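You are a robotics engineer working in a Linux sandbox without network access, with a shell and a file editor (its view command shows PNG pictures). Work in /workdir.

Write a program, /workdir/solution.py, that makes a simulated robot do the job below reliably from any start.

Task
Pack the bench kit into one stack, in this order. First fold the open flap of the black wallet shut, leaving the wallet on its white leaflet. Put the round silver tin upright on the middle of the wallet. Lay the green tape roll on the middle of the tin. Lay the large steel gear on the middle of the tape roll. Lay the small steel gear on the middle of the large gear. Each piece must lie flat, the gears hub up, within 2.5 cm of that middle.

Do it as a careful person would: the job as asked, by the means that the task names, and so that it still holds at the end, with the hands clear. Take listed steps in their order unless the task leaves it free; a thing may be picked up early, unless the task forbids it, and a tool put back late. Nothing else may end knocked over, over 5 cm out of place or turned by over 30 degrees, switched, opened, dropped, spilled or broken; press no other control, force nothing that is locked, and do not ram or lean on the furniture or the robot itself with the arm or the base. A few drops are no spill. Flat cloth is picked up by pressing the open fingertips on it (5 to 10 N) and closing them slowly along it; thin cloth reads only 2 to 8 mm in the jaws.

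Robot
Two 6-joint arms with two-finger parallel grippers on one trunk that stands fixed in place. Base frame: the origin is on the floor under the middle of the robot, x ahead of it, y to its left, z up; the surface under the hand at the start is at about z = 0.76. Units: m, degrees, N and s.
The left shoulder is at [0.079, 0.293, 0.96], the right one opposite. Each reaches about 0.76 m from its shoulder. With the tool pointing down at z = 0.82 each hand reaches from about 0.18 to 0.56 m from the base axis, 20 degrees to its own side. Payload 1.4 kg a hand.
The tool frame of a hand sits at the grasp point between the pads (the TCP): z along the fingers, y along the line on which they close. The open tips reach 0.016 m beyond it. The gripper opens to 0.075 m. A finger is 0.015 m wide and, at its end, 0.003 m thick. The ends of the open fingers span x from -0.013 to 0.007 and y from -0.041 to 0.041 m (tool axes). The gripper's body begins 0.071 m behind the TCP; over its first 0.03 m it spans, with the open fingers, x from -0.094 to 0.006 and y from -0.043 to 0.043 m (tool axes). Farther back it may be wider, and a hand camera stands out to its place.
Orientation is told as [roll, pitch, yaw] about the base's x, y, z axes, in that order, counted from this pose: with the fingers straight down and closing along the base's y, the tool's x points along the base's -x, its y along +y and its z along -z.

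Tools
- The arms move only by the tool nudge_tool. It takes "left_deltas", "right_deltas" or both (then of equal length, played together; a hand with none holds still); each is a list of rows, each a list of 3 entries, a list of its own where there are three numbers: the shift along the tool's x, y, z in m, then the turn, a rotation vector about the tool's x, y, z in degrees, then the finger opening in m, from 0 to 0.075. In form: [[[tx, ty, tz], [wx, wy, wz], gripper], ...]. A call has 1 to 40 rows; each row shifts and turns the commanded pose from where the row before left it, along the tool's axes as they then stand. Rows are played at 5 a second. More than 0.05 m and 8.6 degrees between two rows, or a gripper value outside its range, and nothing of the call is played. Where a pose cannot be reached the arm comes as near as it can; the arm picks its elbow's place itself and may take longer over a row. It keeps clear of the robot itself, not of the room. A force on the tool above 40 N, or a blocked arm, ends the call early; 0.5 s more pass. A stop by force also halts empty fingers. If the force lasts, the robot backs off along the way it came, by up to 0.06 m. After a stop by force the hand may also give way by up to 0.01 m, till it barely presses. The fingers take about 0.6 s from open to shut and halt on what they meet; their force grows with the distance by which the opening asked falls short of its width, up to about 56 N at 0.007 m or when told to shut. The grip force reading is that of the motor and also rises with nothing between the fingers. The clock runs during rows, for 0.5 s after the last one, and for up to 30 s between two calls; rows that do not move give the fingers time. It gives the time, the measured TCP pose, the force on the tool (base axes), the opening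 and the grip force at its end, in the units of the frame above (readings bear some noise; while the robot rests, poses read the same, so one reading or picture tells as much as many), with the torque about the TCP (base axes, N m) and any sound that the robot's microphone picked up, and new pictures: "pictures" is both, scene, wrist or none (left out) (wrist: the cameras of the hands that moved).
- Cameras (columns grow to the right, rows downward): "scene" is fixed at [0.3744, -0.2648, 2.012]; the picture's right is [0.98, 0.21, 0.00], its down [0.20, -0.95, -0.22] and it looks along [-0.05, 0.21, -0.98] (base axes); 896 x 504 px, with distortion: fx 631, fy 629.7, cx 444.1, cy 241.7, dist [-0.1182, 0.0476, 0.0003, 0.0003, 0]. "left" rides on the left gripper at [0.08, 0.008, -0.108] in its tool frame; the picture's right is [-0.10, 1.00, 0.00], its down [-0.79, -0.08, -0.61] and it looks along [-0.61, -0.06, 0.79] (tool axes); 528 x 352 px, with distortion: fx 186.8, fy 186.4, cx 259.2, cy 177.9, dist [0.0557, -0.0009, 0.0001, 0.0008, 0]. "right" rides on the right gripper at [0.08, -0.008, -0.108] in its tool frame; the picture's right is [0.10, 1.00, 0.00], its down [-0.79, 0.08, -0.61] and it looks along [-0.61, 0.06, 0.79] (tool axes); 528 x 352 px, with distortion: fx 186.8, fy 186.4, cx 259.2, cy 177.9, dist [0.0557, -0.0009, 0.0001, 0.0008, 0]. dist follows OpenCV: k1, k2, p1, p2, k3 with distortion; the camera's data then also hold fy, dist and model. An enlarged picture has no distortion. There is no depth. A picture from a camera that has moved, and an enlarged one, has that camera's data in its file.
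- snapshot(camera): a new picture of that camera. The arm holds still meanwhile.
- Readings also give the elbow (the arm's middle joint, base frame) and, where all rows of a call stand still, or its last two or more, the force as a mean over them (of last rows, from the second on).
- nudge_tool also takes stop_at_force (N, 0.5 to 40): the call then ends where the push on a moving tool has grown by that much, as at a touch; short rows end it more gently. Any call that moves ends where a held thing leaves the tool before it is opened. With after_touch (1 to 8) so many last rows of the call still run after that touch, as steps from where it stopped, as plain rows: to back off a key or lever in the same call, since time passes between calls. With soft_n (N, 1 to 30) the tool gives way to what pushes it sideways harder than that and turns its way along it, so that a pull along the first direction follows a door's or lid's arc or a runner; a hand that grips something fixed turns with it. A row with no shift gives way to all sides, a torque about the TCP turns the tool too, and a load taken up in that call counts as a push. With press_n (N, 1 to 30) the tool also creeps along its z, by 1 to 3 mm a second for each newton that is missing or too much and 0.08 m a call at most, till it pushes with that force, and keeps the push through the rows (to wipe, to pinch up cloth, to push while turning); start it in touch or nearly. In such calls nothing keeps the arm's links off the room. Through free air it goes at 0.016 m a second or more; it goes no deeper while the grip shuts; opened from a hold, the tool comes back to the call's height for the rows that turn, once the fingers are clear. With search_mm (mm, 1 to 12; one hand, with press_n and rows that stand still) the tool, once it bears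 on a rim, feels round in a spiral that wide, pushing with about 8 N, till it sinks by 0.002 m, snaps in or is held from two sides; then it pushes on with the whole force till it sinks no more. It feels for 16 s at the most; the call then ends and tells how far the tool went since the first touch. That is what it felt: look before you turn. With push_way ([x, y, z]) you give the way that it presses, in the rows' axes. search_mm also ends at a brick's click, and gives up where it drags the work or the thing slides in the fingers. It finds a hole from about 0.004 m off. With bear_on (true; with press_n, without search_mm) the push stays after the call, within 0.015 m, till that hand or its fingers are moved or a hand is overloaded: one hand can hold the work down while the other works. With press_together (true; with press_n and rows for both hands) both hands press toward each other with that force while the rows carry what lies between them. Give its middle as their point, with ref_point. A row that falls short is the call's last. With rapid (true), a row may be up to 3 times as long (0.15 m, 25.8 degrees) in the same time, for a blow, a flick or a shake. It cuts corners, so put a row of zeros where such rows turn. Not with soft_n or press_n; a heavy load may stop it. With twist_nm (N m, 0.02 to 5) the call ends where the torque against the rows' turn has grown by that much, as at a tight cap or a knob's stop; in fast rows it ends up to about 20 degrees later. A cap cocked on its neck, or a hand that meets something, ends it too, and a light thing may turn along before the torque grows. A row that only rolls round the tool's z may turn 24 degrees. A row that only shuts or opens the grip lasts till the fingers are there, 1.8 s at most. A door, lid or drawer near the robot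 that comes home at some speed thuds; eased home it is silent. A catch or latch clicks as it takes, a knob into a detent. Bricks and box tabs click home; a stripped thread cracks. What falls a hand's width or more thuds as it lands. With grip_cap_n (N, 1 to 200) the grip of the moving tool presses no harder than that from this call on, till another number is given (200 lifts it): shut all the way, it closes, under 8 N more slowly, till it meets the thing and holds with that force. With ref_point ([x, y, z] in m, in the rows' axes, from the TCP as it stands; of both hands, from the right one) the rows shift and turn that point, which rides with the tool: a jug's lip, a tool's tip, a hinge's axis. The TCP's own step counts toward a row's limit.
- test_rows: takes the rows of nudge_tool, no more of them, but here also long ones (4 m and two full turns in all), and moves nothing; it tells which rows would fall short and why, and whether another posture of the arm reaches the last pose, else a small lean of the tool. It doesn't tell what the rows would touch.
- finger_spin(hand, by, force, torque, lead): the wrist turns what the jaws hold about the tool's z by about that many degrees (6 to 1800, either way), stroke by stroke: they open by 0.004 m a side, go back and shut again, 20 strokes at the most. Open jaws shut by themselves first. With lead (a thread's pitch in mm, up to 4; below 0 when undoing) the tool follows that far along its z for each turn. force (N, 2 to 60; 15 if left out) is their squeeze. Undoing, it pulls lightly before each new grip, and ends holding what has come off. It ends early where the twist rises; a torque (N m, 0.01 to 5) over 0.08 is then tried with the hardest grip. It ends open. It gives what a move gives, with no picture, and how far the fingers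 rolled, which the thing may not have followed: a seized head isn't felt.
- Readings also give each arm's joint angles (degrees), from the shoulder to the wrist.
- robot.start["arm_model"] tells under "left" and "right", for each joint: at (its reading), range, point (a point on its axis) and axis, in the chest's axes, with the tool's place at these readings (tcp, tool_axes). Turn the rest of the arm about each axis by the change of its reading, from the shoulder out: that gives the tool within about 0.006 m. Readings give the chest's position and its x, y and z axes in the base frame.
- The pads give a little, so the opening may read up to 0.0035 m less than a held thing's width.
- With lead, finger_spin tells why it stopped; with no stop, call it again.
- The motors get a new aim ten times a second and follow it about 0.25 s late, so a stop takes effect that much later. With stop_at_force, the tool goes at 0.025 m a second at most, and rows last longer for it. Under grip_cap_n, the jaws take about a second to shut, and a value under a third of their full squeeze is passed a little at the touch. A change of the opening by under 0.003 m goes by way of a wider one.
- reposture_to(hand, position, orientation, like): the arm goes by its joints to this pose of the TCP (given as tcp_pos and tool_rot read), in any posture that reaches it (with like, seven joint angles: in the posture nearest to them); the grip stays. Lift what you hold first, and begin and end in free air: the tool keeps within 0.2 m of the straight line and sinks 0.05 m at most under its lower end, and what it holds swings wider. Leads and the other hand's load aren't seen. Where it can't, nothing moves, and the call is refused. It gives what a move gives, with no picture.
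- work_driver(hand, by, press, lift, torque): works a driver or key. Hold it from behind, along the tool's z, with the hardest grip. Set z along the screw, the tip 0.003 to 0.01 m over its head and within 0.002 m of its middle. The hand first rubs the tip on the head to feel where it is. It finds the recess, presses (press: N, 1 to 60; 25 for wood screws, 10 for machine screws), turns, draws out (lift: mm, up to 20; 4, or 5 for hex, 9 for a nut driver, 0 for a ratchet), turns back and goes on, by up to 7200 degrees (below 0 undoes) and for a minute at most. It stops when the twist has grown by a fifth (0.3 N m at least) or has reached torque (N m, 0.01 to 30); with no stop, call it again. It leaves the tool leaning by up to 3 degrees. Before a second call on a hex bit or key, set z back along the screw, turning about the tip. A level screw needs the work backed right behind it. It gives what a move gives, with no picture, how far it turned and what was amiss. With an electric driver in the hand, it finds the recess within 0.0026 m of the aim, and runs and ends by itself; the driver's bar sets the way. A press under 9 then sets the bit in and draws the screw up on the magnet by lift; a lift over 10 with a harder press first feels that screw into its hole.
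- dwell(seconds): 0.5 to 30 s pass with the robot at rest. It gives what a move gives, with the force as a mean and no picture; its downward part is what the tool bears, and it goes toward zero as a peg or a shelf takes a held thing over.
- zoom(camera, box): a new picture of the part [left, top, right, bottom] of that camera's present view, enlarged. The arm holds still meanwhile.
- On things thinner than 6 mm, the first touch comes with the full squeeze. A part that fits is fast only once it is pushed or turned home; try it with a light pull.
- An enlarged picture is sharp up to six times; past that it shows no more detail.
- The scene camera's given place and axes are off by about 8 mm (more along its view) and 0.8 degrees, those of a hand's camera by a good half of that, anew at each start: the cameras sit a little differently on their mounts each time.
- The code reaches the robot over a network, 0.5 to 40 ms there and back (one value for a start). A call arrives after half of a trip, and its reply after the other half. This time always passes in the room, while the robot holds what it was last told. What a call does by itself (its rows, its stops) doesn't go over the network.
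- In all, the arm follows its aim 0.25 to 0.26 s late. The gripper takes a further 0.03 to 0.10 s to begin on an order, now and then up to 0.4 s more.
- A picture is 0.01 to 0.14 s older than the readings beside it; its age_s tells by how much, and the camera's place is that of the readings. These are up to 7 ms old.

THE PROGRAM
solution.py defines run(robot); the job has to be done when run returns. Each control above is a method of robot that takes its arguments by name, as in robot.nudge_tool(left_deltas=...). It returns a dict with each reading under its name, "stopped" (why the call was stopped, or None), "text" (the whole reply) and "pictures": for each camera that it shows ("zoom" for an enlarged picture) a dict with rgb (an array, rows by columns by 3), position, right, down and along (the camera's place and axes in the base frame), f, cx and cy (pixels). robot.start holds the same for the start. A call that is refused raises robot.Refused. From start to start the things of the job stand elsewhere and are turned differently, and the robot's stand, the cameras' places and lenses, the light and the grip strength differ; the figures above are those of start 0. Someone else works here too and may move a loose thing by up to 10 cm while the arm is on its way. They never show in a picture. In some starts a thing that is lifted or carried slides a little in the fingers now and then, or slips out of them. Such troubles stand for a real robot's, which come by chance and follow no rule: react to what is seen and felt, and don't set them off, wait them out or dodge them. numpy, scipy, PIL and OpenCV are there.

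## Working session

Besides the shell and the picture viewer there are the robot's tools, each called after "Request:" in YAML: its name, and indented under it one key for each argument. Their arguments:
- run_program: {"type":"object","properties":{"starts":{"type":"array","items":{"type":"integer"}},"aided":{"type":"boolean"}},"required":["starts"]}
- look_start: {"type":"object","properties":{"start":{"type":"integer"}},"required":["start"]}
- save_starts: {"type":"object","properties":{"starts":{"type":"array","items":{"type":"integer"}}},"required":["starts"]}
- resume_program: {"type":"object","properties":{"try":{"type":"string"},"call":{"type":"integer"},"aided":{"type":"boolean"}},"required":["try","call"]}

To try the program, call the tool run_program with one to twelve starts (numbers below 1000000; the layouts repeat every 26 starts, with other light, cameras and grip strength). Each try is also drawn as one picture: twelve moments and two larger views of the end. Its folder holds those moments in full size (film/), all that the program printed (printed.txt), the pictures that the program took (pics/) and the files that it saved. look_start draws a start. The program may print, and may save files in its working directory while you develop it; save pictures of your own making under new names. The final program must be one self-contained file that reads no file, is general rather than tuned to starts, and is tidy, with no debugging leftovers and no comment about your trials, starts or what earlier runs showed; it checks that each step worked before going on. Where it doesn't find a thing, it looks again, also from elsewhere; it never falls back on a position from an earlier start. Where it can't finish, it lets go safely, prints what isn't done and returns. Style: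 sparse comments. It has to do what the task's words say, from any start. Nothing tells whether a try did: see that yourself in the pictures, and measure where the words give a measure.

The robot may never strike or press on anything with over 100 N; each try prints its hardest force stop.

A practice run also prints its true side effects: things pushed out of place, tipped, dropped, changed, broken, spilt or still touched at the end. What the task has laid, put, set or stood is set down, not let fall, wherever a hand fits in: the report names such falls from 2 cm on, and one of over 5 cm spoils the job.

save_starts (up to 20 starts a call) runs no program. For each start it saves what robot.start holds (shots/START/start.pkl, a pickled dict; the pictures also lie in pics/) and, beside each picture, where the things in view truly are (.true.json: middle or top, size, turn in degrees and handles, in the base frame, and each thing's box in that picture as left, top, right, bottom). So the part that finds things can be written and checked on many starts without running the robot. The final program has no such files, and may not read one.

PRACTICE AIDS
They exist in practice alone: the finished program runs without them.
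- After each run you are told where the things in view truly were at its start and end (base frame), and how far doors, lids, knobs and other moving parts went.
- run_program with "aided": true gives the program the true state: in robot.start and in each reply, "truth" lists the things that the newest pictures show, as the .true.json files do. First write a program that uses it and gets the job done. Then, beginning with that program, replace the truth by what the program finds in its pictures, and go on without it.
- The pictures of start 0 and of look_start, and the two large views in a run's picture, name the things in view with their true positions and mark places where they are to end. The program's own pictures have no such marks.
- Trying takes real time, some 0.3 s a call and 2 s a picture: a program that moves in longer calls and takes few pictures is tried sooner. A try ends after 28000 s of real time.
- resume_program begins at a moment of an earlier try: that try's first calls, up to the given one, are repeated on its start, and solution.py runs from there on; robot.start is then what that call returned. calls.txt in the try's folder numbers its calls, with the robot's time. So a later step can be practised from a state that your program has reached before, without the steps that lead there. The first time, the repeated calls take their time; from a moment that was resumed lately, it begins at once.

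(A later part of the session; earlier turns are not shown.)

```bash
cd /workdir && cat wal.py srch.py fold.py
```

```text
from vis import *

LENGTH, HALF_WIDTH, THICK = 0.108, 0.044, 0.0095
PIVOT = 0.011
MIDDLE = np.array([-0.053, 0, THICK])


def flap_frame(angle):
    """The flap's frame in the hinge's: x from the hinge to the free edge, z out of the outer face."""
    return Pose([0, 0, 0], turn([0, np.radians(angle), 0]) @ np.diag([-1, -1, 1]))


def slab_rim(corner=0.01):
    a = np.linspace(0, np.pi / 2, 5)
    arc = np.c_[LENGTH - corner + corner * np.sin(a), HALF_WIDTH - corner + corner * np.cos(a), 0 * a]
    half = np.vstack([[0.014, HALF_WIDTH, 0], arc])
    return polyline(np.vstack([half, half[::-1] * [1, -1, 1]]), 0.0015)


def through_slab(points, eye):
    ray = np.where(np.abs(eye - points) < 1e-9, 1e-9, eye - points)
    low, high = np.array([0, -HALF_WIDTH, 0]), np.array([LENGTH, HALF_WIDTH, THICK])
    t0, t1 = (low - 0.0005 - points) / ray, (high + 0.0005 - points) / ray
    return np.minimum(np.maximum(t0, t1).min(1), 1) > np.maximum(np.minimum(t0, t1).max(1), 0)


class Wallet:
    """The wallet's silhouette in the frame of its hinge, where x points away from the base."""
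    rim = slab_rim()
    face = np.array([[r, y, THICK / 2] for r in np.linspace(0.028, 0.098, 10) for y in np.linspace(-0.035, 0.035, 10)])

    def __init__(self, angle):
        self.angle = angle
        self.bend(0)

    def bend(self, by):
        self.angle = float(np.clip(self.angle + by, 0, 175))
        self.slabs = [Pose([0, 0, -THICK], flap_frame(0).axes), flap_frame(self.angle)]

    @staticmethod
    def swings(points):
        return (points[:, 2] > 0) | (points[:, 0] > 0.005)

    def outline(self, eye):
        parts = []
        for slab, other in (self.slabs, self.slabs[::-1]):
            local = slab.local(eye)
            facing = (np.cross(UP, self.rim[:, 3:]) * (local - self.rim[:, :3])).sum(1) > 0
            upper = facing != (local[2] > THICK / 2)
            points = slab.apply(self.rim[:, :3] + np.where(upper, THICK - 0.001, 0.001)[:, None] * UP)
            ways = self.rim[:, 3:] @ slab.axes.T * np.sign(local[2] - THICK / 2)
            apart = ~through_slab(other.local(points + 10 * (points - eye)), other.local(eye))
            shown = np.cumsum(np.linalg.norm(np.cross(ways, unit(points - eye)), axis=1))
            parts.append(np.hstack([points, ways])[apart & (np.diff(np.floor(shown), prepend=0) > 0)])
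        return np.vstack(parts)


def brightness(view, uv):
    return np.log(sample(view.rgb, uv).mean(-1) + 8)


def rate_wallet(shape, pose, view):
    """Score a fit by its edges and its dark inside; the merit also counts how much outline it explains."""
    _, uv, normal = drawn(shape, pose, view, view)
    keep = view.inside(uv, 6)
    faces = view.project(pose.apply(np.vstack([slab.apply(shape.face) for slab in shape.slabs])))
    faces = faces[view.inside(faces)]
    if view.blocker is not None:
        faces = faces[:0]
    pose.angle, pose.merit = shape.angle, 0.0
    if keep.sum() < 30:
        pose.score = 0.0
        return pose
    step = normal[keep] * max(2.0, 0.002 / view.pixel(pose.pos))
    inner, outer = (brightness(view, uv[keep] + k * step) for k in (1, -1))
    pale = (brightness(view, faces) > np.percentile(outer, 75) - 0.3).mean() if len(faces) else 0.0
    pose.score = (pose.score + np.clip((outer - inner) / 0.4, -1, 1).mean()) / 2 - pale
    pose.merit = (pose.score - 0.3) * keep.sum() / 200
    return pose


def fit_wallet(view, guess, angles, within, spread, keep=4):
    """The hinge pose near a guess, with the flap's angle, that explains the most outline."""
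    sight = unit(guess.pos - view.pos)
    plan = Plan(view, guess.pos, within + 0.14, 0.0015, UP if sight[2] < -0.5 else -sight)
    field = blur(plan.edges(), 1.0)
    cells = np.dstack(np.meshgrid(*[np.arange(len(field)) * plan.step] * 2))
    found = []
    for angle, yaw in product(angles, np.radians([0, -5, 5]) if spread[5] > 0.08 else (0,)):
        shape, pose = Wallet(angle), Pose(guess.pos, turn(yaw * UP) @ guess.axes)
        fit, first = match_map(shape, pose, plan, field)
        fit[np.linalg.norm(first + cells, axis=2) > within] = 0
        length = view.inside(drawn(shape, pose, view, view)[1]).sum()
        for value, cell in peaks(fit, 1 if len(angles) > 3 else 3, 3):
            shift = (first + cell * plan.step) @ plan.basis
            found.append((value * length ** 0.7, angle, Pose(pose.pos + shift, pose.axes)))
    found.sort(key=lambda item: -item[0])
    starts = found[:keep] + [item for item in found[keep:] if abs(item[1] - found[0][1]) > 50][:keep // 2]
    fits = [rate_wallet(Wallet(0), Pose(guess.pos, guess.axes), view)] * (not starts)
    for _, angle, pose in starts:
        shape = Wallet(angle)
        pose = refine(shape, pose, view, guess, spread, (4, 3, 2.5, 2, 1.5, 1.2, 1, 0.8))
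        fits.append(rate_wallet(shape, pose, view))
    return max(fits, key=lambda pose: pose.merit)


def paperiness(rgb, view):
    """From 0 to 1: how much a colour is bluer than the wooden bench without being much darker."""
    colour = np.log((rgb + 8.0) / view.tint).astype(np.float32)
    return np.clip(np.minimum((colour[..., 2] - colour[..., 0]) / 0.14, (colour[..., 0] + 0.45) / 0.2), 0, 1)


def wallet_guesses(view, count=6):
    """Hinge poses of the wallet-sized dark patches with a paper-white surround, all ways round."""
    plan = Plan(view, np.array([0.5, 0.0, TABLE + PIVOT]), 0.66, 0.003)
    paper = paperiness(plan.rgb, view)
    light = np.log(np.where(plan.valid, plan.rgb.mean(2) + 8, view.tint.mean())).astype(np.float32)
    x, y = np.meshgrid(*[np.arange(-28, 29) * plan.step] * 2)
    fits, yaws = [], np.radians(np.arange(0, 180, 7.5))
    for yaw in yaws:
        along, across = x * np.cos(yaw) + y * np.sin(yaw), y * np.cos(yaw) - x * np.sin(yaw)
        inner = (np.abs(along) < 0.053) & (np.abs(across) < 0.042)
        rim = (np.abs(along) < 0.063) & (np.abs(across) < 0.053) & ~inner
        inner, rim = (mask / np.float32(mask.sum()) for mask in (inner, rim))
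        fits.append(np.clip(cv2.filter2D(light, -1, rim - inner), 0, 0.8) * (0.2 + cv2.filter2D(paper, -1, rim)))
    best, guesses = np.argmax(fits, 0), []
    for _, cell in peaks(np.max(fits, 0), count, 8):
        for yaw in yaws[best[cell[1], cell[0]]] + np.arange(4) * np.pi / 2:
            axes = turn(yaw * UP)
            guesses.append(Pose(np.r_[plan.origin + cell * plan.step, TABLE + PIVOT] + 0.053 * axes[:, 0], axes))
    return guesses


def on_paper(pose, view):
    """The share of the ground along both sides of the base that looks like the leaflet."""
    strips = [[x, side * (HALF_WIDTH + 0.007), -0.009] for x in np.arange(-0.1, -0.015, 0.003) for side in (-1, 1)]
    return float(paperiness(sample(view.rgb, view.project(pose.apply(np.array(strips)))), view).mean())
from vis import *
from scipy.ndimage import gaussian_filter1d


class Rim:
    """The circles that a piece shows from straight above."""

    def __init__(self, piece):
        radii = [piece.radius - 0.002, 0.004] if piece.teeth else [piece.radius]
        self.lines = np.vstack([circle(radius, piece.face) for radius in radii])

    def outline(self, eye):
        return self.lines


def toothiness(piece, pose, view):
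    """How purely the brightness round the rim swings at the pitch of the gear's teeth, from 0 to 1."""
    a = np.linspace(0, 2 * np.pi, 8 * piece.teeth, endpoint=False)
    rim = np.c_[np.cos(a), np.sin(a), 0 * a] * (piece.radius - 0.0016) + piece.face * UP
    shifts = np.array([[x, y, 0] for x in range(-2, 3) for y in range(-2, 3)]) * 0.0007
    light = np.log(sample(view.rgb, view.project(pose.apply(rim + shifts[:, None]))).mean(2) + 16)
    light -= gaussian_filter1d(light, 8, mode="wrap")
    swing = np.abs(gaussian_filter1d(light * np.exp(1j * piece.teeth * a), 12, mode="wrap"))
    return float((swing ** 2 * 2 / (gaussian_filter1d(light ** 2, 12, mode="wrap") + 0.001)).mean(1).max())


def is_green(pose, view):
    uv = view.project(pose.apply(circle(0.026, TAPE.face)[:, :3]))
    red, green, blue = (np.median(sample(view.rgb, uv), 0) + 8.0) / view.tint
    return green > 1.15 * max(red, blue)


def sightings(piece, view, centre, half, count=3):
    """The likeliest poses of an upright piece in a square about the centre, the best first."""
    plan = Plan(view, centre + piece.face * UP, half, 0.0013 if piece.teeth else 0.001)
    fit, first = match_map(Rim(piece), Pose(centre), plan, blur(plan.edges(1.2), 0.7))
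    poses = [Pose(centre + [*(first + cell * plan.step), 0]) for _, cell in peaks(fit, 60, 4)]
    if piece.teeth:
        for pose in poses:
            pose.score = toothiness(piece, pose, view)
    else:
        poses = [pose for pose in poses if is_green(pose, view) == (piece is TAPE)]
        poses = [locate(piece, view, pose, 0.005, 0.01, 0.006, keep=2) for pose in poses[:count]]
    return sorted(poses, key=lambda pose: -pose.score)[:count]
from arm import *
from wal import *
from scipy.spatial import cKDTree


def finger_points(side, width, step=0.004):
    points = []
    for z in np.arange(0.016, -0.067, -step):
        thick = np.interp(z, [-0.054, -0.014, 0.016], [0.026, 0.006, 0.0025])
        back = np.interp(z, [-0.052, -0.039, -0.012, 0.016], [-0.095, -0.06, -0.03, -0.004])
        for x in np.linspace(0.0065, back, 2 + int((0.0065 - back) / (2 * step))):
            points += [[x, side * (width / 2 + t), z] for t in (0, thick)]
    return np.array(points)


def box_points(low, high, step=0.025):
    grid = [np.linspace(a, b, 2 + int((b - a) / step)) for a, b in zip(low, high)]
    return np.stack(np.meshgrid(*grid), -1).reshape(-1, 3)


BODY = np.vstack([box_points([-0.095, -0.043, -0.086], [0.006, 0.043, -0.066]),
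                  box_points([-0.074, -0.029, -0.21], [-0.016, 0.029, -0.1], 0.03),
                  box_points([-0.01, 0, -0.125], [0.06, 0, -0.125])[::4],
                  box_points([0.071, -0.022, -0.138], [0.101, 0.022, -0.108], 0.05)])


def hand_points(width):
    return np.vstack([finger_points(-1, width, 0.008), finger_points(1, width, 0.008), BODY])


class Ground:
    """Where the scene picture shows anything but bare bench."""

    def __init__(self, view):
        self.plan = Plan(view, np.array([0.45, 0.0, TABLE + 0.015]), 0.75, 0.003)
        colour = np.log(self.plan.rgb.astype(np.float32) + 8)
        slope = np.hypot(*(cv2.Sobel(colour.mean(2), -1, a, 1 - a, scale=0.125) for a in (0, 1)))
        colour = blur(colour, 1.0)
        near = cv2.circle(np.zeros(slope.shape, np.uint8), (250, 250), 80, 1, -1) & (slope < 0.02) & self.plan.valid
        colour -= np.median(colour[near > 0], 0)
        light = colour.mean(2)
        self.busy = ((slope > 0.07) | (light < -0.7) | (np.ptp(colour, axis=2) > 0.25)).astype(np.uint8)

    def clear(self, centre, radius):
        cell = (centre[:2] - self.plan.origin) / self.plan.step
        cv2.circle(self.busy, (int(cell[0]), int(cell[1])), int(radius / self.plan.step), 0, -1)
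        self.near = np.exp(-(cv2.distanceTransform(1 - self.busy, cv2.DIST_L2, 3) * self.plan.step / 0.015) ** 2)

    def risk(self, points):
        """Grows with the cluttered area that the points are over, the more the lower they are."""
        points = points[np.argsort(points[:, 2])]
        points = points[np.unique(np.floor(points[:, :2] / 0.015) @ [1, 1000], return_index=True)[1]]
        near = sample(self.near, (points[:, :2] - self.plan.origin) / self.plan.step)
        chance = np.interp(points[:, 2] - TABLE, [0.01, 0.025, 0.04, 0.06, 0.075, 0.2], [4, 1.5, 0.6, 0.45, 0.05, 0])
        return float(near @ chance)


def flap_gap(points):
    """Distance of points, given in the flap's frame, from the flap."""
    half = np.array([LENGTH / 2, HALF_WIDTH, THICK / 2])
    return np.linalg.norm(np.maximum(np.abs(points - half * [1, 0, 1]) - half, 0), axis=-1).min()


class Stroke:
    """One way to bring the lower of two open fingers behind the flap; poses are in the hinge's frame."""
    fingers = {side: finger_points(side, OPEN) for side in (-1, 1)}

    def __init__(self, arm, axes, across, radius):
        self.arm, self.axes, self.across, self.radius = arm, axes, across, radius
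        lower = -1 if axes[2, 1] > 0 else 1
        self.tip = np.array([0.001, lower * OPEN / 2, 0.016])
        self.finger = self.fingers[lower]
        self.rest = np.vstack([self.fingers[-lower][::5], BODY])

    def at(self, angle, inward=0.0):
        """The hand's pose when the finger just touches the flap at that angle; its score is the tip's gap."""
        flap, spot = flap_frame(angle), np.array([self.radius - inward, self.across, 0])
        local = (self.finger - self.tip) @ self.axes.T @ flap.axes + spot
        gap = -local[(local[:, 0] < LENGTH) & (np.abs(local[:, 1]) < HALF_WIDTH), 2].min()
        return Pose(flap.apply(spot + (THICK + gap) * UP) - self.axes @ self.tip, self.axes, gap)

    def entry(self, angle):
        """The poses just outside the flap's outline and under the flap."""
        flap, under = flap_frame(angle), self.at(angle + 4)
        way = flap.axes @ unit(self.axes[:, 2] @ flap.axes * [1, 1, 0])
        for back in np.arange(0.02, 0.12, 0.005):
            outside = Pose(under.pos - back * way, self.axes)
            finger = outside.apply(self.finger)
            if min(flap_gap(flap.local(finger + rise * UP)) for rise in np.arange(0, 0.05, 0.01)) > 0.008:
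                break
        return outside, under


def strokes(arms, hinge, angle, ground):
    """Ways to fold the flap, the safest first."""
    found, points = [], hand_points(OPEN)
    angles = np.linspace(angle, 10, 6)
    spins = (-112, -90, -70, -50, 50, 70, 90, 112)
    spots = ((-0.03, 0.092), (-0.022, 0.086), (0, 0.086), (0.022, 0.086), (0.03, 0.092))
    for arm, turned, tilt, spin in product(arms, range(-80, 81, 10), (46, 54, 62, 69), spins):
        axes = hinge.axes.T @ tool_axes(arm.heading(hinge.pos) + turned, tilt, spin)
        for across, radius in spots:
            stroke = Stroke(arm, axes, across, radius)
            first = stroke.at(angle)
            if first.score > 0.022 or arm.chain.margin(hinge @ first) < 2:
                continue
            poses = [stroke.at(a) for a in angles]
            hold = min(HALF_WIDTH - abs(across), LENGTH - radius)
            slant = max(pose.score for pose in poses[:4]) / hold
            gap = min(flap_gap(flap_frame(a).local(pose.apply(stroke.rest))) for a, pose in zip(angles, poses))
            if slant > 1.7 or gap < 0.008:
                continue
            entry = [hinge @ pose for pose in stroke.entry(angle)]
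            room = arm.chain.margin(*entry, *(hinge @ pose for pose in poses))
            cloud = np.vstack([pose.apply(points) for pose in entry])
            low = min(cloud[:, 2].min(), (hinge @ poses[-1]).apply(points)[:, 2].min()) - TABLE
            if room > 2 and low > 0.01:
                stroke.info = dict(side=arm.side, turned=turned, tilt=tilt, spin=spin, across=across, slant=round(slant, 2), gap=round(gap * 1e3), room=round(room), low=round(low * 1e3), risk=round(ground.risk(cloud), 1))  #D
                stroke.cost = (20 * slant ** 2 + ground.risk(cloud) + max(0, 12 - room) + 500 * max(0, 0.02 - gap)
                               + 500 * max(0, 0.03 - low) + 1000 * (0.022 - hold))
                found.append(stroke)
    return sorted(found, key=lambda stroke: stroke.cost)


def holds(arm, hinge, ground):
    """Poses, in the hinge's frame, in which shut fingers press the wallet's base down."""
    found, points = [], hand_points(0)
    for turned, tilt, spin in product(range(-75, 76, 15), (15, 28, 40, 52), (-90, -45, 0, 45, 90)):
        axes = hinge.axes.T @ tool_axes(arm.heading(hinge.pos) + turned, tilt, spin)
        for across in (-0.018, 0, 0.018):
            pose = Pose([-0.084, across, 0] - 0.016 * axes[:, 2], axes)
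            placed = hinge @ pose
            room = arm.chain.margin(placed, Pose(placed.pos + 0.04 * UP, placed.axes))
            if room > 4 and (placed.apply(BODY)[:, 2] > TABLE + 0.03).all():
                pose.cloud = pose.apply(points)
                pose.score = ground.risk(hinge.apply(pose.cloud)) + max(0, 12 - room) + 0.05 * tilt + 100 * abs(across)
                pose.info = (turned, tilt, spin, across, round(room))  #D
                found.append(pose)
    return sorted(found, key=lambda pose: pose.score)


def plan_fold(arms, hinge, angle, ground):
    """A stroke, a hold for the other hand (or None) and the angle down to which that can stay."""
    points, plans = hand_points(OPEN), []
    angles = np.r_[angle, np.arange(120, 59, -15)]
    options = strokes(arms, hinge, angle, ground)
    for arm, other in (arms, arms[::-1]):
        mine = [stroke for stroke in options if stroke.arm is arm][:25]
        plans += [(stroke.cost + 60, stroke, None, angle) for stroke in mine[:1]]
        presses = holds(other, hinge, ground) if mine else []
        for hold in presses:
            hold.free = np.array([flap_gap(flap_frame(a).local(hold.cloud)) for a in angles]) > 0.015
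        for stroke in mine:
            trees = [cKDTree(stroke.at(a).apply(points)) for a in angles]
            for hold in presses:
                least = stroke.cost + hold.score
                if least >= min(plan[0] for plan in plans):
                    break
                until = None
                for a, tree, free in zip(angles, trees, hold.free):
                    if not free or tree.query(hold.cloud, distance_upper_bound=0.03)[0].min() < 0.03:
                        break
                    until = a
                if until is not None and until <= 105:
                    plans.append((least + 0.4 * (until - 60), stroke, hold, until))
    if not plans:
        raise Failed("no hand can get behind the wallet's flap")
    return min(plans, key=lambda plan: plan[0])[1:]


def viewpoint(arm, pose, hinge, angle):
    """A place near a pose, in the same attitude, from which the hand's camera sees the wallet well."""
    shape = Wallet(angle)
    rims = [hinge.apply(slab.apply(shape.rim[::6, :3])) for slab in shape.slabs]

    def worth(place):
        camera = place @ arm.camera
        shown = []
        for rim in rims:
            x, y, z = camera.local(rim).T
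            shown.append(((np.abs(x) < 1.15 * z) & (y > -0.8 * z) & (y < -0.05 * z)).mean())
        sight = unit(rims[1].mean(0) - camera.pos)
        facing = abs(sight @ hinge.axes @ shape.slabs[1].axes[:, 2])
        return (shown[0] + 2 * shown[1] + min(facing, 0.4) + min(-sight[2], 0.4) - 2.5 * np.linalg.norm(place.pos - pose.pos)
                + min(arm.chain.margin(place) - 3, 0))

    return max((moved(pose, up * UP - back * pose.axes[:, 2] + aside * pose.axes[:, 0])
                for up, back, aside in product((0.03, 0.06, 0.09), (0.03, 0.06, 0.1, 0.14), (0, -0.04, -0.08))), key=worth)
```

```bash
cd /workdir && cat eyes.py dbg.py solution.py dev.py last.sh mont.py
```

```text
from fold import *
from srch import *
from dbg import *  #D

ANY_ANGLE, WIDE_OPEN = range(0, 176, 8), range(96, 176, 8)
SCENE_SPREAD = [0.02, 0.02, 0.001, 0.001, 0.001, 0.2, 0.2]
HAND_SPREAD = [0.03, 0.03, 0.008, 0.03, 0.03, 0.1, 0.2]
SURE = {TIN: 0.76, TAPE: 0.7, LARGE: 0.36, SMALL: 0.36}
GOOD = {TIN: 0.72, TAPE: 0.75, LARGE: 0.6, SMALL: 0.6}
SEAT = MIDDLE - [0.006, 0, 0]
OFF_CENTRE = {TIN: 0.02, TAPE: 0.018, LARGE: 0.015, SMALL: 0.0075}


class Sight:
    """A thing as one hand saw it, and the turn that corrects that hand's reading of its own attitude."""

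    def __init__(self, arm, seen, axes):
        self.skew, self.score = axes @ seen.axes.T, seen.score
        self.pose = Pose(arm.pose.pos + self.skew @ (seen.pos - arm.pose.pos), axes)

    def expected(self, arm):
        """How the thing should look from where the hand is now."""
        return Pose(arm.pose.pos + self.skew.T @ (self.pose.pos - arm.pose.pos), self.skew.T @ self.pose.axes)

    def command(self, pose):
        return Pose(pose.pos, self.skew.T @ pose.axes)

    def at(self, local):
        return self.command(self.pose @ local)


def level_sight(arm, seen):
    """A sight of something that lies level, unless it leans by more than the hand can be wrong."""
    lean = righting(seen.axes[:, 2], UP)
    return Sight(arm, seen, turn(lean * (np.linalg.norm(lean) < 0.15)) @ seen.axes)


class Eyes:
    """Finds the things of the job with the scene camera and the hands' cameras."""

    def __init__(self, robot, arms):
        self.robot, self.arms = robot, arms
        self.scene = self.wallet = None
        self.places = {}

    def picture(self, camera):
        return View(self.robot.snapshot(camera=camera)["pictures"][camera])

    def zoom(self, camera, view, points, margin):
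        """An enlarged picture of the points, with a margin (m) around them."""
        points = np.atleast_2d(points)
        uv, pad = view.project(points), margin / np.maximum(view.pixel(points), 1e-5)[:, None]
        low, high = np.maximum((uv - pad).min(0), 0), np.minimum((uv + pad).max(0), view.size)
        reach = np.clip(((high - low) / view.size).max(), 0.15, 0.99) * view.size / 2
        centre = np.clip((low + high) / 2, reach, view.size - reach - 1)
        box = [int(v) for v in (*(centre - reach), *(centre + reach))]
        near = View(self.robot.zoom(camera=camera, box=box)["pictures"]["zoom"])
        near.tint = view.tint if camera == "scene" else near.tint
        return near

    def hand_view(self, arm, points, margin):
        """An enlarged picture from a hand, with its camera's true place and with the fingers masked."""
        lens = arm.pose @ arm.camera
        arm.lens.pos, arm.lens.axes = lens.pos, lens.axes
        view = self.zoom(arm.side, arm.lens, points, margin)
        camera = arm.pose @ arm.mount @ arm.pose.inverse() @ Pose(view.pos, view.axes)
        view.pos, view.axes = camera.pos, camera.axes
        view.mask = np.zeros(view.size[::-1], np.uint8)
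        for side in (-1, 1):
            uv = view.project(arm.pose.apply(finger_points(side, arm.width, 0.008)))
            cv2.fillConvexPoly(view.mask, cv2.convexHull(uv.astype(np.int32)), 1)
        return view

    def calibrate(self, arm):
        """Find where the fingers truly are in the hand's camera."""
        arm.lens = self.picture(arm.side)
        arm.camera = arm.pose.inverse() @ Pose(arm.lens.pos, arm.lens.axes)
        fingers = locate_fingers(self.hand_view_plain(arm), arm.pose, arm.width)
        log("fingers", arm.side, fingers.score, arm.pose.local(fingers.pos) * 1e3)  #D
        if fingers.score > 0.6:
            arm.mount = fingers.inverse() @ arm.pose

    def hand_view_plain(self, arm):
        return self.zoom(arm.side, arm.lens, arm.pose.pos, 0.056)

    def park(self):
        for arm in sorted(self.arms, key=lambda arm: -arm.pose.pos[2]):
            arm.park()

    def survey(self):
        self.park()
        self.scene = self.picture("scene")
        return self.scene

    def lookouts(self):
        """Views of the bench from the hands, for what the scene camera does not show."""
        for arm, heading in product(self.arms, (-40, -5, 30)):
            heading *= 1 if arm.side == "left" else -1
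            way = np.array([np.cos(np.radians(heading)), np.sin(np.radians(heading)), 0])
            spot = np.r_[arm.chain.points[0][:2], TABLE] + 0.44 * way
            axes = tool_axes(heading, 12)
            arm.travel(Pose(spot - 0.22 * axes[:, 2], axes))
            yield spot, self.hand_view(arm, spot, 0.13)
            if heading in (30, -30):
                arm.park()

    def best_wallet(self, view, guesses, angles):
        last = self.wallet
        guesses = [guess for guess in guesses if last is None or guess.axes[:, 0] @ last.axes[:, 0] > 0.6]
        fits = [fit_wallet(view, guess, angles, 0.016, SCENE_SPREAD, 3) for guess in guesses]
        fits = [pose for pose in fits if pose.score > 0.55 and on_paper(pose, view) > 0.25]
        return max(fits, key=lambda pose: pose.merit + on_paper(pose, view), default=None)

    def find_wallet(self, angles):
        """The pose of the wallet's hinge on the bench, with the flap's angle."""
        scene = self.survey()
        best = self.wallet and self.best_wallet(scene, [self.wallet], angles)
        if best is None or best.score < 0.85:
            known = [best] if best else []
            best = (self.best_wallet(scene, known + wallet_guesses(scene, 2), angles)
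                    or self.best_wallet(scene, wallet_guesses(scene, 7), angles))
        if best:
            ends = best.apply(np.array([[-0.06, 0, 0], [0.06 if max(angles) > 90 else -0.05, 0, 0.03]]))
            self.close_up = self.zoom("scene", scene, ends, 0.085)
            best = fit_wallet(self.close_up, Pose([*best.pos[:2], TABLE + PIVOT], best.axes), angles, 0.01, SCENE_SPREAD)
            record("scene", self.robot, self.close_up, best, Wallet(best.angle), best)  #D
        else:
            found = (self.best_wallet(view, wallet_guesses(view, 3), angles) for _, view in self.lookouts())
            best = next(filter(None, found), None)
            self.survey()
        if best is None:
            raise Failed("the wallet was not found")
        level = turn(righting(best.axes[:, 2], UP)) @ best.axes
        self.wallet = Pose([*best.pos[:2], TABLE + PIVOT], level, best.score)
        self.wallet.angle = best.angle
        log("scene wallet", best.score, best.pos, "yaw", np.degrees(np.arctan2(level[1, 0], level[0, 0])), "angle", best.angle)  #D
        return self.wallet

    def see_wallet(self, arm, guess, angles, within, view=None):
        if view is None:
            slabs = [slab for angle in (angles[0], angles[-1], np.mean(angles)) for slab in Wallet(angle).slabs]
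            view = self.hand_view(arm, guess.apply(np.vstack([slab.apply(Wallet.rim[::9, :3]) for slab in slabs])), within)
        seen = fit_wallet(view, guess, angles, within, HAND_SPREAD, 6)
        record("hand", self.robot, view, guess, Wallet(seen.angle), seen, angles, within)  #D
        sight = Sight(arm, seen, self.wallet.axes)
        sight.angle = seen.angle
        log("wallet", arm.side, seen.score, "off", (seen.pos - guess.pos) * 1e3, "angle", seen.angle, "skew", np.degrees(turn_of(sight.skew)))  #D
        return sight

    def inspect_wallet(self, arm, angles):
        """Take a hand's camera to the wallet and look at all of it."""
        middle = self.wallet.apply(MIDDLE * (self.wallet.angle < 100))
        choices = [tool_axes(arm.heading(middle), tilt) for tilt in range(15, 60, 5)]
        poses = [Pose(middle - 0.17 * axes[:, 2] + 0.01 * UP, axes) for axes in choices]
        arm.travel(max(poses, key=lambda pose: min(arm.chain.margin(pose), 6)))
        sight = self.see_wallet(arm, self.wallet, angles, 0.04)
        if sight.score < 0.5:
            raise Failed("the wallet is not where it was seen")
        return sight

    def find(self, piece):
        """Where a piece stands; the hands have to be out of the way."""
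        centres = [np.array([0.48, y, TABLE]) for y in (-0.09, 0.18, -0.36, 0.45)]
        doubtful = []
        for centre in [self.places[piece]] + centres if piece in self.places else centres:
            tile = self.zoom("scene", self.scene, centre, 0.185)
            centre = tile.pos + tile.axes[:, 2] * (TABLE - tile.pos[2]) / tile.axes[2, 2]
            for other in PIECES:
                if other is piece or other not in self.places:
                    for pose in sightings(other, tile, centre, 0.36):
                        if pose.score > SURE[other]:
                            self.places[other] = pose.pos
                            log("found", other.name, pose.pos, pose.score)  #D
                            if other is piece:
                                return pose.pos
                            break
                        doubtful += [pose] * (other is piece)
        doubtful.sort(key=lambda pose: -pose.score)
        closer = ((pose.pos, self.zoom("scene", self.scene, pose.pos, 0.07), 0.04) for pose in doubtful[:4])
        for centre, view, half in chain(closer, ((spot, view, 0.2) for spot, view in self.lookouts())):
            poses = [pose for rise in (0, 0.02) for pose in sightings(piece, view, centre + rise * UP, half + piece.radius)]
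            best = max(poses, key=lambda pose: pose.score, default=Pose(centre))
            log("closer", piece.name, best.pos, best.score)  #D
            if best.score > SURE[piece]:
                self.places[piece] = best.pos
                return best.pos
        raise Failed(f"the {piece.name} was not found")

    def see(self, arm, piece, guess, within, view=None):
        """A piece's pose as the hand's camera shows it; it looks harder if the first fit is poor."""
        if view is None:
            view = self.hand_view(arm, guess.pos + piece.face / 2 * UP, piece.radius + within + 0.004)
        seen = locate(piece, view, guess, within, 0.05 if within > 0.01 else 0.02, 0.008)
        if seen.score < GOOD[piece]:
            log("   poor", seen.score)  #D
            wider = locate(piece, view, guess, max(within, 0.016), 0.3, 0.022 if within > 0.01 else 0.012, 12)
            seen = wider if wider.score > seen.score + 0.05 else seen
        record("piece", self.robot, view, guess, piece, seen, within)  #D
        log("see", piece.name, seen.score, "off", (seen.pos - guess.pos) * 1e3, "lean", np.degrees(righting(UP, seen.axes[:, 2]))[:2])  #D
        if seen.score < GOOD[piece] - 0.15:
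            raise Failed(f"the {piece.name} is not where it should be")
        return seen

    def count_stacked(self, most):
        """How many pieces lie properly on the wallet, the seat for the next, and that one's place if it is near."""
        middle = self.find_wallet([0]).apply(MIDDLE)
        view, stray = self.close_up, None
        for count in range(most, 0, -1):
            piece = PIECES[count - 1]
            floor = middle + sum(lower.height for lower in PIECES[:count - 1]) * UP
            top = locate(piece, view, Pose(floor), 0.035, 0.02, 0.002)
            record("stack", self.robot, view, Pose(floor), piece, top)  #D
            log("stacked?", piece.name, top.score, (top.pos - middle) * 1e3)  #D
            if top.score < GOOD[piece] - 0.12:
                stray = view.blocker = None
                continue
            view.blocker = piece, top
            under = middle
            if count > 1:
                below = PIECES[count - 2]
                under = locate(below, view, Pose(floor - below.height * UP), 0.03, 0.02, 0.002)
                log("      on", below.name, under.score, (top.pos - under.pos) * 1e3)  #D
                under = under.pos
            if np.hypot(*(top.pos - under)[:2]) < OFF_CENTRE[piece]:
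                return count, top.pos + piece.height * UP, stray
            stray = top.pos
        return 0, self.wallet.apply(SEAT), stray
import pickle, numpy as np, os
from PIL import Image
np.set_printoptions(suppress=True, linewidth=200)
COUNT=[0]; LAST={}
def log(*a):
    print(*[np.round(x, 3 if np.abs(x).max() < 1 else 1) if isinstance(x, (np.ndarray, float)) else x for x in a], flush=True)
def record(kind, robot, view, guess, shape, seen, *more):
    from t_fit import draw
    from vis import Pose
    COUNT[0]+=1
    Image.fromarray(draw(view, shape, seen)).save(f"d{COUNT[0]:02d}_{kind}.jpg", quality=88)
    e,view._edges=view._edges,None
    b=view.blocker; view.blocker=b and (b[0].name,b[1])
    pickle.dump((kind,view,guess,getattr(shape,'name',None),seen,more), open(f"r{COUNT[0]:02d}_{kind}.pkl","wb"))
    view._edges=e; view.blocker=b
def peek(eyes, spot, tag=''):
    COUNT[0]+=1
    Image.fromarray(eyes.zoom("scene", eyes.scene, spot, 0.15).rgb).save(f"d{COUNT[0]:02d}_peek{tag}.jpg", quality=88)
import sys; sys.path.insert(0,'/workdir')
import task, traceback
from task import *
def run(robot):
    sys.stdout=open('log.txt','w')
    try:
        job=Job(robot);eyes=job.eyes;eyes.park()
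        for arm in job.arms: eyes.calibrate(arm)
        f=Folding(eyes)
        f.pin=lambda arm,pose,opening=0.0: (setattr(arm,'opening',0.0),arm.travel(moved(pose,0.025*UP)))
        wallet=eyes.find_wallet(WIDE_OPEN)
        for p in PIECES: eyes.find(p)
        arm=min(job.arms,key=lambda arm: np.linalg.norm(wallet.pos-arm.chain.points[0]))
        sight=eyes.inspect_wallet(arm,WIDE_OPEN)
        f.prepare(arm,sight)
        peek(eyes,wallet.pos)
    except Exception: print(traceback.format_exc())
    sys.stdout.close(); sys.stdout=sys.__stdout__
import sys,pickle
from arm import *
np.set_printoptions(precision=3,suppress=True,linewidth=200)
def things(r): return {t['name']:t for t in r.get('truth',[])}
def zoom_at(robot,camera,view,point,half):
    uv=view.project(np.array(point)); h=half/view.pixel(np.array(point))*np.array([1,view.size[1]/view.size[0]])
    h=np.minimum(h,view.size/2-1); uv=np.clip(uv,h,view.size-h-1)
    return robot.zoom(camera=camera,box=[int(v) for v in (*(uv-h),*(uv+h))])
def heading(a,p): 
    d=np.array(p)-a.chain.points[0]; return np.degrees(np.arctan2(d[1],d[0]))
import json
from PIL import Image
def load(base):
    p=json.load(open(base+'.json')); p['rgb']=np.array(Image.open(base+'.png').convert('RGB')); return View(p)
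#!/bin/bash
# usage: last.sh N [glob] : logs of the last N runs, montage of glob
cd /workdir; F=""
for d in $(ls -d runs/*|tail -$1); do echo "== $d"; cat $d/log.txt; [ -n "$2" ] && F="$F $(ls $d/$2)"; done
[ -n "$2" ] && python3 mont.py ${3:-3} ${4:-500} $F
true
import sys
from PIL import Image, ImageDraw
def montage(files,out,cols=2,w=None,label=True):
    ims=[Image.open(f).convert('RGB') if isinstance(f,str) else Image.fromarray(f) for f in files]
    if w: ims=[i.resize((w,int(i.height*w/i.width)),Image.LANCZOS) for i in ims]
    W=max(i.width for i in ims);H=max(i.height for i in ims)
    M=Image.new('RGB',(W*cols,H*((len(ims)+cols-1)//cols)))
    for k,i in enumerate(ims):
        if label and isinstance(files[k],str): ImageDraw.Draw(i).text((2,2),files[k].split('/')[-1],fill=(255,255,0))
        M.paste(i,((k%cols)*W,(k//cols)*H))
    M.save(out)
if __name__=='__main__':
    montage(sys.argv[3:],'m.png',int(sys.argv[1]),int(sys.argv[2]) or None)
```

```bash
cd /workdir && cat task.py t_fit.py t_plan.py
```

```text
from eyes import *

CORNER = np.array([0.0065, 0, 0.0155])
TIP_GAP = {TIN: 0.008, TAPE: 0.004, LARGE: 0.0012, SMALL: 0.0012}


def grip_pose(piece, foot, heading, tilt):
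    """The hand's pose for holding a piece that stands at foot."""
    axes = tool_axes(heading, tilt)
    pos = foot - axes @ [-0.002, 0, 0.008 if piece.teeth else 0.002]
    return Pose([*pos[:2], foot[2] + TIP_GAP[piece] - (axes @ CORNER)[2]], axes)


def forward_of(pose):
    return unit(np.cross(pose.axes[:, 1], UP))


def plan_grip(arms, piece, foot, seat, ground):
    """The arm, heading and tilt for taking a piece from its foot to a seat without tipping it."""
    plans, points = [], hand_points(OPEN)
    for arm, tilt in product(arms, range(12, 49, 3)):
        for extra in (0, 2, 4, 6, 9):
            end = grip_pose(piece, seat, arm.heading(seat), tilt + extra)
            far = arm.chain.margin(end, moved(end, 0.025 * UP))
            for turned in range(-45, 46, 15) if far > 3 else ():
                start = grip_pose(piece, foot, arm.heading(foot) + turned, tilt)
                near = arm.chain.margin(start, moved(start, 0.04 * UP))
                if near > 3:
                    cloud = start.apply(points)
                    risk = ground.risk(np.vstack([cloud, cloud - 0.035 * forward_of(start)]) if piece is TIN else cloud)
                    cost = risk + 0.2 * tilt + 0.05 * abs(turned) + 3 * extra + 1.5 * max(0, 12 - min(near, far))
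                    plans.append((cost, arm, arm.heading(foot) + turned, tilt, tilt + extra))
    if not plans:
        raise Failed(f"no hand reaches both the {piece.name} and the stack")
    return min(plans, key=lambda plan: plan[0])[1:]


class Folding:
    """Shuts the wallet: one hand pins its base while a finger of the other swings the flap over."""

    def __init__(self, eyes):
        self.eyes, self.arms = eyes, eyes.arms
        self.home = None

    def run(self):
        angles, pressed, trouble = WIDE_OPEN, False, "it did not stay shut"
        for _ in range(9):
            try:
                wallet = self.eyes.find_wallet(angles)
                arm = min(self.arms, key=lambda arm: np.linalg.norm(wallet.pos - arm.chain.points[0]))
                sight = self.eyes.inspect_wallet(arm, WIDE_OPEN if wallet.angle > 110 else angles)
                if sight.angle > 55:
                    lifter, stroke, sight, holder, until = self.prepare(arm, sight)
                    self.home, angles, pressed = self.home or wallet, ANY_ANGLE, False
                    self.swing(lifter, stroke, sight, holder, until)
                elif sight.angle > (10 if pressed else 4):
                    self.press(arm, sight)
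                    pressed = True
                elif not self.restore(arm, sight):
                    return
            except Failed as error:
                log("FAILED", error)  #D
                trouble = error
                for arm in self.arms:
                    arm.back_off()
        raise Failed(f"folding the wallet did not work: {trouble}")

    def prepare(self, first, sight):
        """Pin the base and bring the lifting hand next to the flap."""
        wallet, angle = self.eyes.wallet, sight.angle
        ground = Ground(self.eyes.scene)
        for x, radius in ((-0.08, 0.075), (-0.04, 0.075), (0, 0.055), (-0.055 * np.cos(np.radians(angle)), 0.05)):
            ground.clear(wallet.apply(np.array([x, 0, 0])), radius)
        ground.plan.origin += (sight.pose.pos - wallet.pos)[:2]
        stroke, hold, until = plan_fold(self.arms, Pose([*sight.pose.pos[:2], wallet.pos[2]], wallet.axes), angle, ground)
        log(stroke.info, hold and hold.info, until)  #D
        lifter, angles = stroke.arm, [angle - 7, angle, angle + 7]
        other = self.arms[lifter is self.arms[0]]
        if hold:
            lifter.park()
            self.pin(other, (sight if first is other else self.eyes.inspect_wallet(other, angles)).at(hold))
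        else:
            other.park()
        lifter.opening = OPEN
        lifter.travel(viewpoint(lifter, sight.at(stroke.entry(angle)[0]), sight.pose, angle))
        sight = self.eyes.see_wallet(lifter, sight.pose, angles, 0.028)
        if sight.score < 0.45:
            raise Failed("the flap is not where it was seen")
        return lifter, stroke, sight, hold and other, until

    def pin(self, arm, pose, opening=0.0):
        arm.opening = opening
        arm.travel(moved(pose, 0.04 * UP))
        if not arm.lower(pose.pos, 0.015):
            raise Failed("the hand did not meet the wallet")
        arm.press(0.008)
        log("pinned", (arm.pose.pos - pose.pos) * 1e3, arm.force)  #D

    def swing(self, lifter, stroke, sight, holder, until):
        outside, under = (sight.at(pose) for pose in stroke.entry(sight.angle))
        lifter.move(moved(outside, 0.04 * UP), moved(outside, 0.012 * UP))
        lifter.lower(outside.pos)
        peek(self.eyes, self.eyes.wallet.pos, "outside")  #D
        for t in (0.3, 0.6, 0.85, 1):
            lifter.follow(moved(outside, t * (under.pos - outside.pos)))
        log("under", (lifter.pose.pos - under.pos) * 1e3, lifter.force)  #D
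        peek(self.eyes, self.eyes.wallet.pos, "under")  #D
        for angle in np.arange(sight.angle, 24, -7):
            if holder and angle < until:
                peek(self.eyes, self.eyes.wallet.pos, "leave")  #D
                holder.back_off()
                holder.park()
                holder = None
            lifter.follow(sight.at(stroke.at(angle, np.interp(angle, [35, 70], [0.01, 0]))))
        lifter.shift(0.03 * UP + 0.02 * sight.pose.axes[:, 0])

    def press(self, arm, sight):
        """Ease the half-shut flap home with the fingertips."""
        spots = [sight.pose.apply(flap_frame(a).apply(np.array([0.075, 0, THICK]))) for a in np.linspace(sight.angle, 0, 7)]
        axes = sight.skew.T @ arm.upright([spots[-1], spots[0] + 0.04 * UP])
        poses = [Pose(spot - 0.016 * axes[:, 2], axes) for spot in spots]
        arm.opening = 0.0
        arm.travel(moved(poses[0], 0.03 * UP))
        for pose in poses[:-1]:
            arm.follow(moved(pose, 0.006 * UP))
        arm.lower(poses[-1].pos, 0.015)
        arm.press(0.006)
        log("pressed", (arm.pose.pos - poses[-1].pos) * 1e3, arm.force)  #D
        arm.shift(0.04 * UP)

    def restore(self, arm, sight):
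        """Slide the shut wallet and its leaflet back if the folding has dragged them; False if it has not."""
        wallet, home = self.eyes.wallet, self.home or self.eyes.wallet
        back, spin = home.apply(MIDDLE) - wallet.apply(MIDDLE), turn_of(home.axes @ wallet.axes.T)
        log("dragged", back * 1e3, np.degrees(spin[2]))  #D
        self.home = None
        if np.linalg.norm(back) < 0.028 and abs(spin[2]) < 0.3 or np.linalg.norm(back) > 0.12:
            return False
        middle = sight.pose.apply(MIDDLE)
        axes = turn(-spin / 2) @ sight.skew.T @ arm.upright([middle, middle + back, middle + 0.05 * UP])
        self.pin(arm, Pose(middle - 0.016 * axes[:, 2], axes), 0.04)
        aimed = arm.aimed
        arm.move(Pose(aimed.pos + back, turn(spin) @ aimed.axes), step=0.004)
        arm.shift(0.04 * UP)
        return True


class Carry:
    """Takes one piece from where it stands to its seat on the stack."""

    def __init__(self, eyes, piece, foot, seat):
        self.eyes, self.piece, self.foot, self.seat = eyes, piece, foot, seat
        ground = Ground(eyes.scene)
        ground.clear(foot, piece.radius + 0.012)
        self.arm, self.heading, self.tilt, self.end_tilt = plan_grip(eyes.arms, piece, foot, seat, ground)
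        log("PLAN", piece.name, self.arm.side, self.heading - self.arm.heading(foot), self.tilt, self.end_tilt)  #D
        self.held = self.taken = None

    def run(self):
        try:
            self.pick()
            self.place()
        except Failed:
            if self.taken and self.arm.width > 0.006:
                self.put_back()
            raise
        finally:
            if self.taken:
                self.release()

    def grip_for(self, sight):
        lean = Pose(sight.pose.pos, turn(righting(UP, sight.pose.axes[:, 2])))
        return sight.command(lean @ grip_pose(self.piece, np.zeros(3), self.heading, self.tilt))

    def pick(self):
        arm, piece, eyes = self.arm, self.piece, self.eyes
        grip = grip_pose(piece, self.foot, self.heading, self.tilt)
        back = -forward_of(grip)
        arm.opening = OPEN
        arm.travel(arm.drawn_in(moved(grip, 0.075 * UP + 0.02 * back)))
        sight = level_sight(arm, eyes.see(arm, piece, Pose(self.foot), 0.035))
        # The tin only just fits the jaws, so they come at it from behind.
        offset = 0.035 * back + 0.004 * UP if piece is TIN else (piece.height + 0.006) * UP
        ready = moved(self.grip_for(sight), offset)
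        arm.move(arm.drawn_in(moved(ready, 0.035 * UP)), moved(ready, 0.008 * UP))
        arm.lower(ready.pos)
        sight = level_sight(arm, eyes.see(arm, piece, sight.expected(arm), 0.008))
        grip = self.grip_for(sight)
        if piece is TIN:
            arm.lower(grip.pos + 0.03 * back)
            for way in (0.022, 0.014, 0.007, 0):
                arm.settle(grip.pos + way * back, 0.0008, 0.004, 2)
        else:
            arm.lower(grip.pos)
        log("at grip", (arm.pose.pos - grip.pos) * 1e3, arm.force)  #D
        self.taken, self.held = arm.pose, arm.pose.inverse() @ sight.expected(arm)
        self.held.pos[1] = 0
        arm.grip(0, grip_cap_n=35)
        log("gripped", arm.width * 1e3)  #D
        self.check_grip()
        arm.shift(0.04 * UP)

    def check_grip(self):
        if abs(self.arm.width + 0.0015 - 2 * self.piece.radius) > 0.005:
            raise Failed(f"the {self.piece.name} is not properly in the fingers")

    def look(self, guess, within):
        """Measure the piece in the hand and the seat below it in one picture."""
        arm, piece, eyes = self.arm, self.piece, self.eyes
        self.check_grip()
        below = None if piece is TIN else PIECES[PIECES.index(piece) - 1]
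        top = Pose(below.height * UP if below else SEAT)
        under, hanging = guess @ top.inverse(), arm.pose @ self.held
        rim = circle(below.radius + within, 0, 0.02)[:, :3] if below else Wallet(0).slabs[0].apply(Wallet.rim[::9, :3])
        points = np.vstack([under.apply(rim), hanging.apply(circle(piece.radius, piece.face, 0.02)[:, :3])])
        view = eyes.hand_view(arm, points, 0.012)
        hanging = eyes.see(arm, piece, hanging, 0.006, view)
        self.held, view.blocker = arm.pose.inverse() @ hanging, (piece, hanging)
        if below:
            sight = level_sight(arm, eyes.see(arm, below, under, within, view))
        else:
            sight = eyes.see_wallet(arm, under, [0], max(within, 0.015), view)
            if sight.score < 0.5:
                raise Failed("the wallet is not where it was seen")
        sight.pose = sight.pose @ top
        return sight

    def over(self, sight, gap, axes):
        """Where the tool has to be, in that attitude, for the piece to hang that high over its seat."""
        return Pose(sight.pose.pos + gap * UP - sight.skew @ axes @ self.held.pos, axes)

    def place(self):
        arm, piece = self.arm, self.piece
        end = grip_pose(piece, self.seat, arm.heading(self.seat), self.end_tilt)
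        hover = arm.drawn_in(moved(end, 0.05 * UP - 0.03 * forward_of(end)))
        arm.move(arm.drawn_in(Pose([*arm.aimed.pos[:2], hover.pos[2]], arm.aimed.axes)), hover)
        sight = self.look(Pose(self.seat, self.eyes.wallet.axes), 0.03)
        for turns in range(7):
            tip = righting((arm.pose @ self.held).axes[:, 2], sight.expected(arm).axes[:, 2])
            miss = self.over(sight, 0, arm.pose.axes).pos - arm.pose.pos
            aside = np.hypot(*miss[:2])
            log("place", turns, "miss", miss * 1e3, "tip", np.degrees(tip)[:2])  #D
            if aside < (0.003 if piece is SMALL else 0.005) and miss[2] > -0.003 and np.linalg.norm(tip) < 0.2:
                return
            if aside > 0.005 or np.linalg.norm(tip) > 0.2 or miss[2] > -0.004:
                self.line_up(sight, tip)
                arm.lower(self.over(sight, 0.01, arm.pose.axes).pos)
            else:
                arm.lower(self.over(sight, 0, arm.pose.axes).pos, 0.004 if piece is TIN else 0.0005)
            sight = self.look(sight.expected(arm), 0.008)
        raise Failed(f"the {piece.name} could not be lined up with the stack")

    def line_up(self, sight, tip):
        """Hang the piece a little over its seat, as level as the reach allows."""
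        arm = self.arm
        for share in (1, 0.8, 0.6, 0.4, 0.2, 0):
            axes = turn(share * tip) @ arm.pose.axes
            pose = self.over(sight, 0.024, axes)
            lowest = self.over(sight, 0, axes).apply(BODY)[:, 2].min()
            if arm.chain.margin(pose) > 2 and lowest > TABLE + 0.025:
                break
        if (1 - share) * np.linalg.norm(tip) > 0.18:
            raise Failed(f"the {self.piece.name} has turned too far in the fingers")
        arm.move(Pose([*arm.aimed.pos[:2], max(arm.aimed.pos[2], pose.pos[2])], arm.aimed.axes) if arm.pose.pos[2] < pose.pos[2] else arm.aimed,
                 Pose(pose.pos, turn(share * tip) @ arm.aimed.axes), step=0.012)

    def put_back(self):
        arm, taken = self.arm, self.taken
        if np.linalg.norm(arm.pose.pos - taken.pos) > 0.01:
            height = max(arm.aimed.pos[2] + 0.025, taken.pos[2] + 0.04)
            arm.move(*(arm.drawn_in(Pose([*pose.pos[:2], height], pose.axes)) for pose in (arm.aimed, taken)),
                     moved(taken, 0.035 * UP))
            arm.lower(taken.pos, 0.012)

    def release(self):
        arm, back = self.arm, -forward_of(self.arm.pose)
        if arm.width < 0.006:
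            arm.back_off()
            return
        arm.grip(max(2 * self.piece.radius, arm.width) + 0.012)
        arm.shift(0.008 * UP + 0.03 * back if self.piece is TIN else 0.022 * UP, 0.006)
        arm.move(arm.drawn_in(moved(arm.aimed, 0.035 * UP + 0.02 * back)))


class Job:
    def __init__(self, robot):
        self.arms = [Arm(robot, "left"), Arm(robot, "right")]
        self.eyes = Eyes(robot, self.arms)
        self.done = 0

    def run(self):
        self.eyes.park()
        for arm in self.arms:
            self.eyes.calibrate(arm)
        Folding(self.eyes).run()
        self.done = 1
        self.stack()

    def stack(self):
        tried, trouble = 0, "it did not stay in place"
        for _ in range(14):
            try:
                count, seat, stray = self.eyes.count_stacked(tried)
                self.done, tried = 1 + count, count + 1
                if count == len(PIECES):
                    return
                piece = PIECES[count]
                Carry(self.eyes, piece, self.eyes.find(piece) if stray is None else stray, seat).run()
            except Failed as error:
                log("FAILED", error)  #D
                trouble = error
        raise Failed(trouble)


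def run(robot):
    job = Job(robot)
    try:
        job.run()
        print("The wallet is shut and all four pieces are stacked on it.")
    except Failed as error:
        steps = ["folding the wallet"] + [f"stacking the {piece.name}" for piece in PIECES]
        print(f"Not done: {', '.join(steps[job.done:])} ({error}).")
        for arm in job.arms:
            with suppress(Failed):
                arm.back_off()
                arm.park()
import pickle,sys,time
from vis import *
from mont import montage
N={'grease tin':TIN,'insulating tape':TAPE,'large spur gear':LARGE,'small spur gear':SMALL}
def draw(view,shape,pose,im=None,hidden=None,col=(255,0,0)):
    im=view.rgb.copy() if im is None else im
    for u in drawn(shape,pose,view,view)[1]:
        x,y=int(round(u[0])),int(round(u[1]))
        if 0<=x<im.shape[1] and 0<=y<im.shape[0]: im[y,x]=col
    return im
if __name__=='__main__':
  ims=[];F=[]
  for s in (0,1,3):
    st,T,D=pickle.load(open(f'runs/006_start{s}/data.pkl','rb'))
    for i,d in enumerate(D):
        if d[0]=='wrist' and d[3] is not None:
            _,n,r,z,side,tilt=d[:6]
            v=View(z['pictures']['zoom']);c=np.array([*T[n]['centre'][:2],.76]);t=time.time()
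            if not v.inside(v.project(c),60): continue
            p=locate(N[n],v,Pose(c),.02,.05,.006)
            nrm=p.axes[:,2]
            print(s,side,n[:6],tilt,'sc %.2f'%p.score,'d',(p.pos-c)*1e3,'lean',np.degrees(np.cross(UP,nrm))[:2],'%.1fs'%(time.time()-t))
            F.append((s,side,n,tilt,d[2],z,p.pos,p.axes,c))
            if s==0: ims.append(draw(v,N[n],p))
  montage(ims[:12],'m.png',3)
  pickle.dump(F,open('fits.pkl','wb'))
from fold import *
from lib0 import start,truth
from mont import montage
import time,sys,pickle
np.set_printoptions(precision=3,suppress=True,linewidth=200)
class R: pass
def hinge_of(T):
    y=np.radians(T['wallet']['yaw']);return Pose(T['wallet flap']['pivot'],turn(y*UP)),T['wallet flap']['now']
def clear_wallet(g,hinge):
    for x in (-.08,-.04,0,.05): g.clear(hinge.apply(np.array([x,0,0])),.075 if x<0 else .055)
if __name__=='__main__':
  ims=[]
  for n in (3,4,6,9,12,17,24):
    r=R();r.start=start(n);D=pickle.load(open(f'runs/016_start{n}/data.pkl','rb'));T=D['T'];arms=[Arm(r,'left'),Arm(r,'right')];hinge,angle=hinge_of(T);t=time.time()
    v=View(D['scene']);hinge=fit_wallet(v,hinge,[angle],.04,[.02,.02,.001,.01,.01,.2])
    g=Ground(v);clear_wallet(g,hinge)
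    im=g.plan.rgb.copy();im[...,0]=np.maximum(im[...,0],g.busy*255)
    try:
        s,h,u=plan_fold(arms,hinge,angle,g)
        print(n,T['wallet']['yaw'],'%.0f'%s.cost,s.info,h and (h.info,round(h.score)),u,'%.1fs'%(time.time()-t))
        for P,col in [(s.entry(angle)[1].apply(hand_points(OPEN)),(0,255,0))]+([(h.cloud,(0,0,255))] if h else []):
            c=((hinge.apply(P)[:,:2]-g.plan.origin)/g.plan.step).astype(int);im[c[:,1],c[:,0]]=col
    except Failed as e: print(n,e)
    c=((hinge.pos[:2]-g.plan.origin)/g.plan.step).astype(int)
    ims.append(np.ascontiguousarray(im[max(0,c[1]-110):c[1]+110,c[0]-110:c[0]+70].transpose(1,0,2)[::-1,::-1]))
  montage(ims,'m.png',4,440)
```

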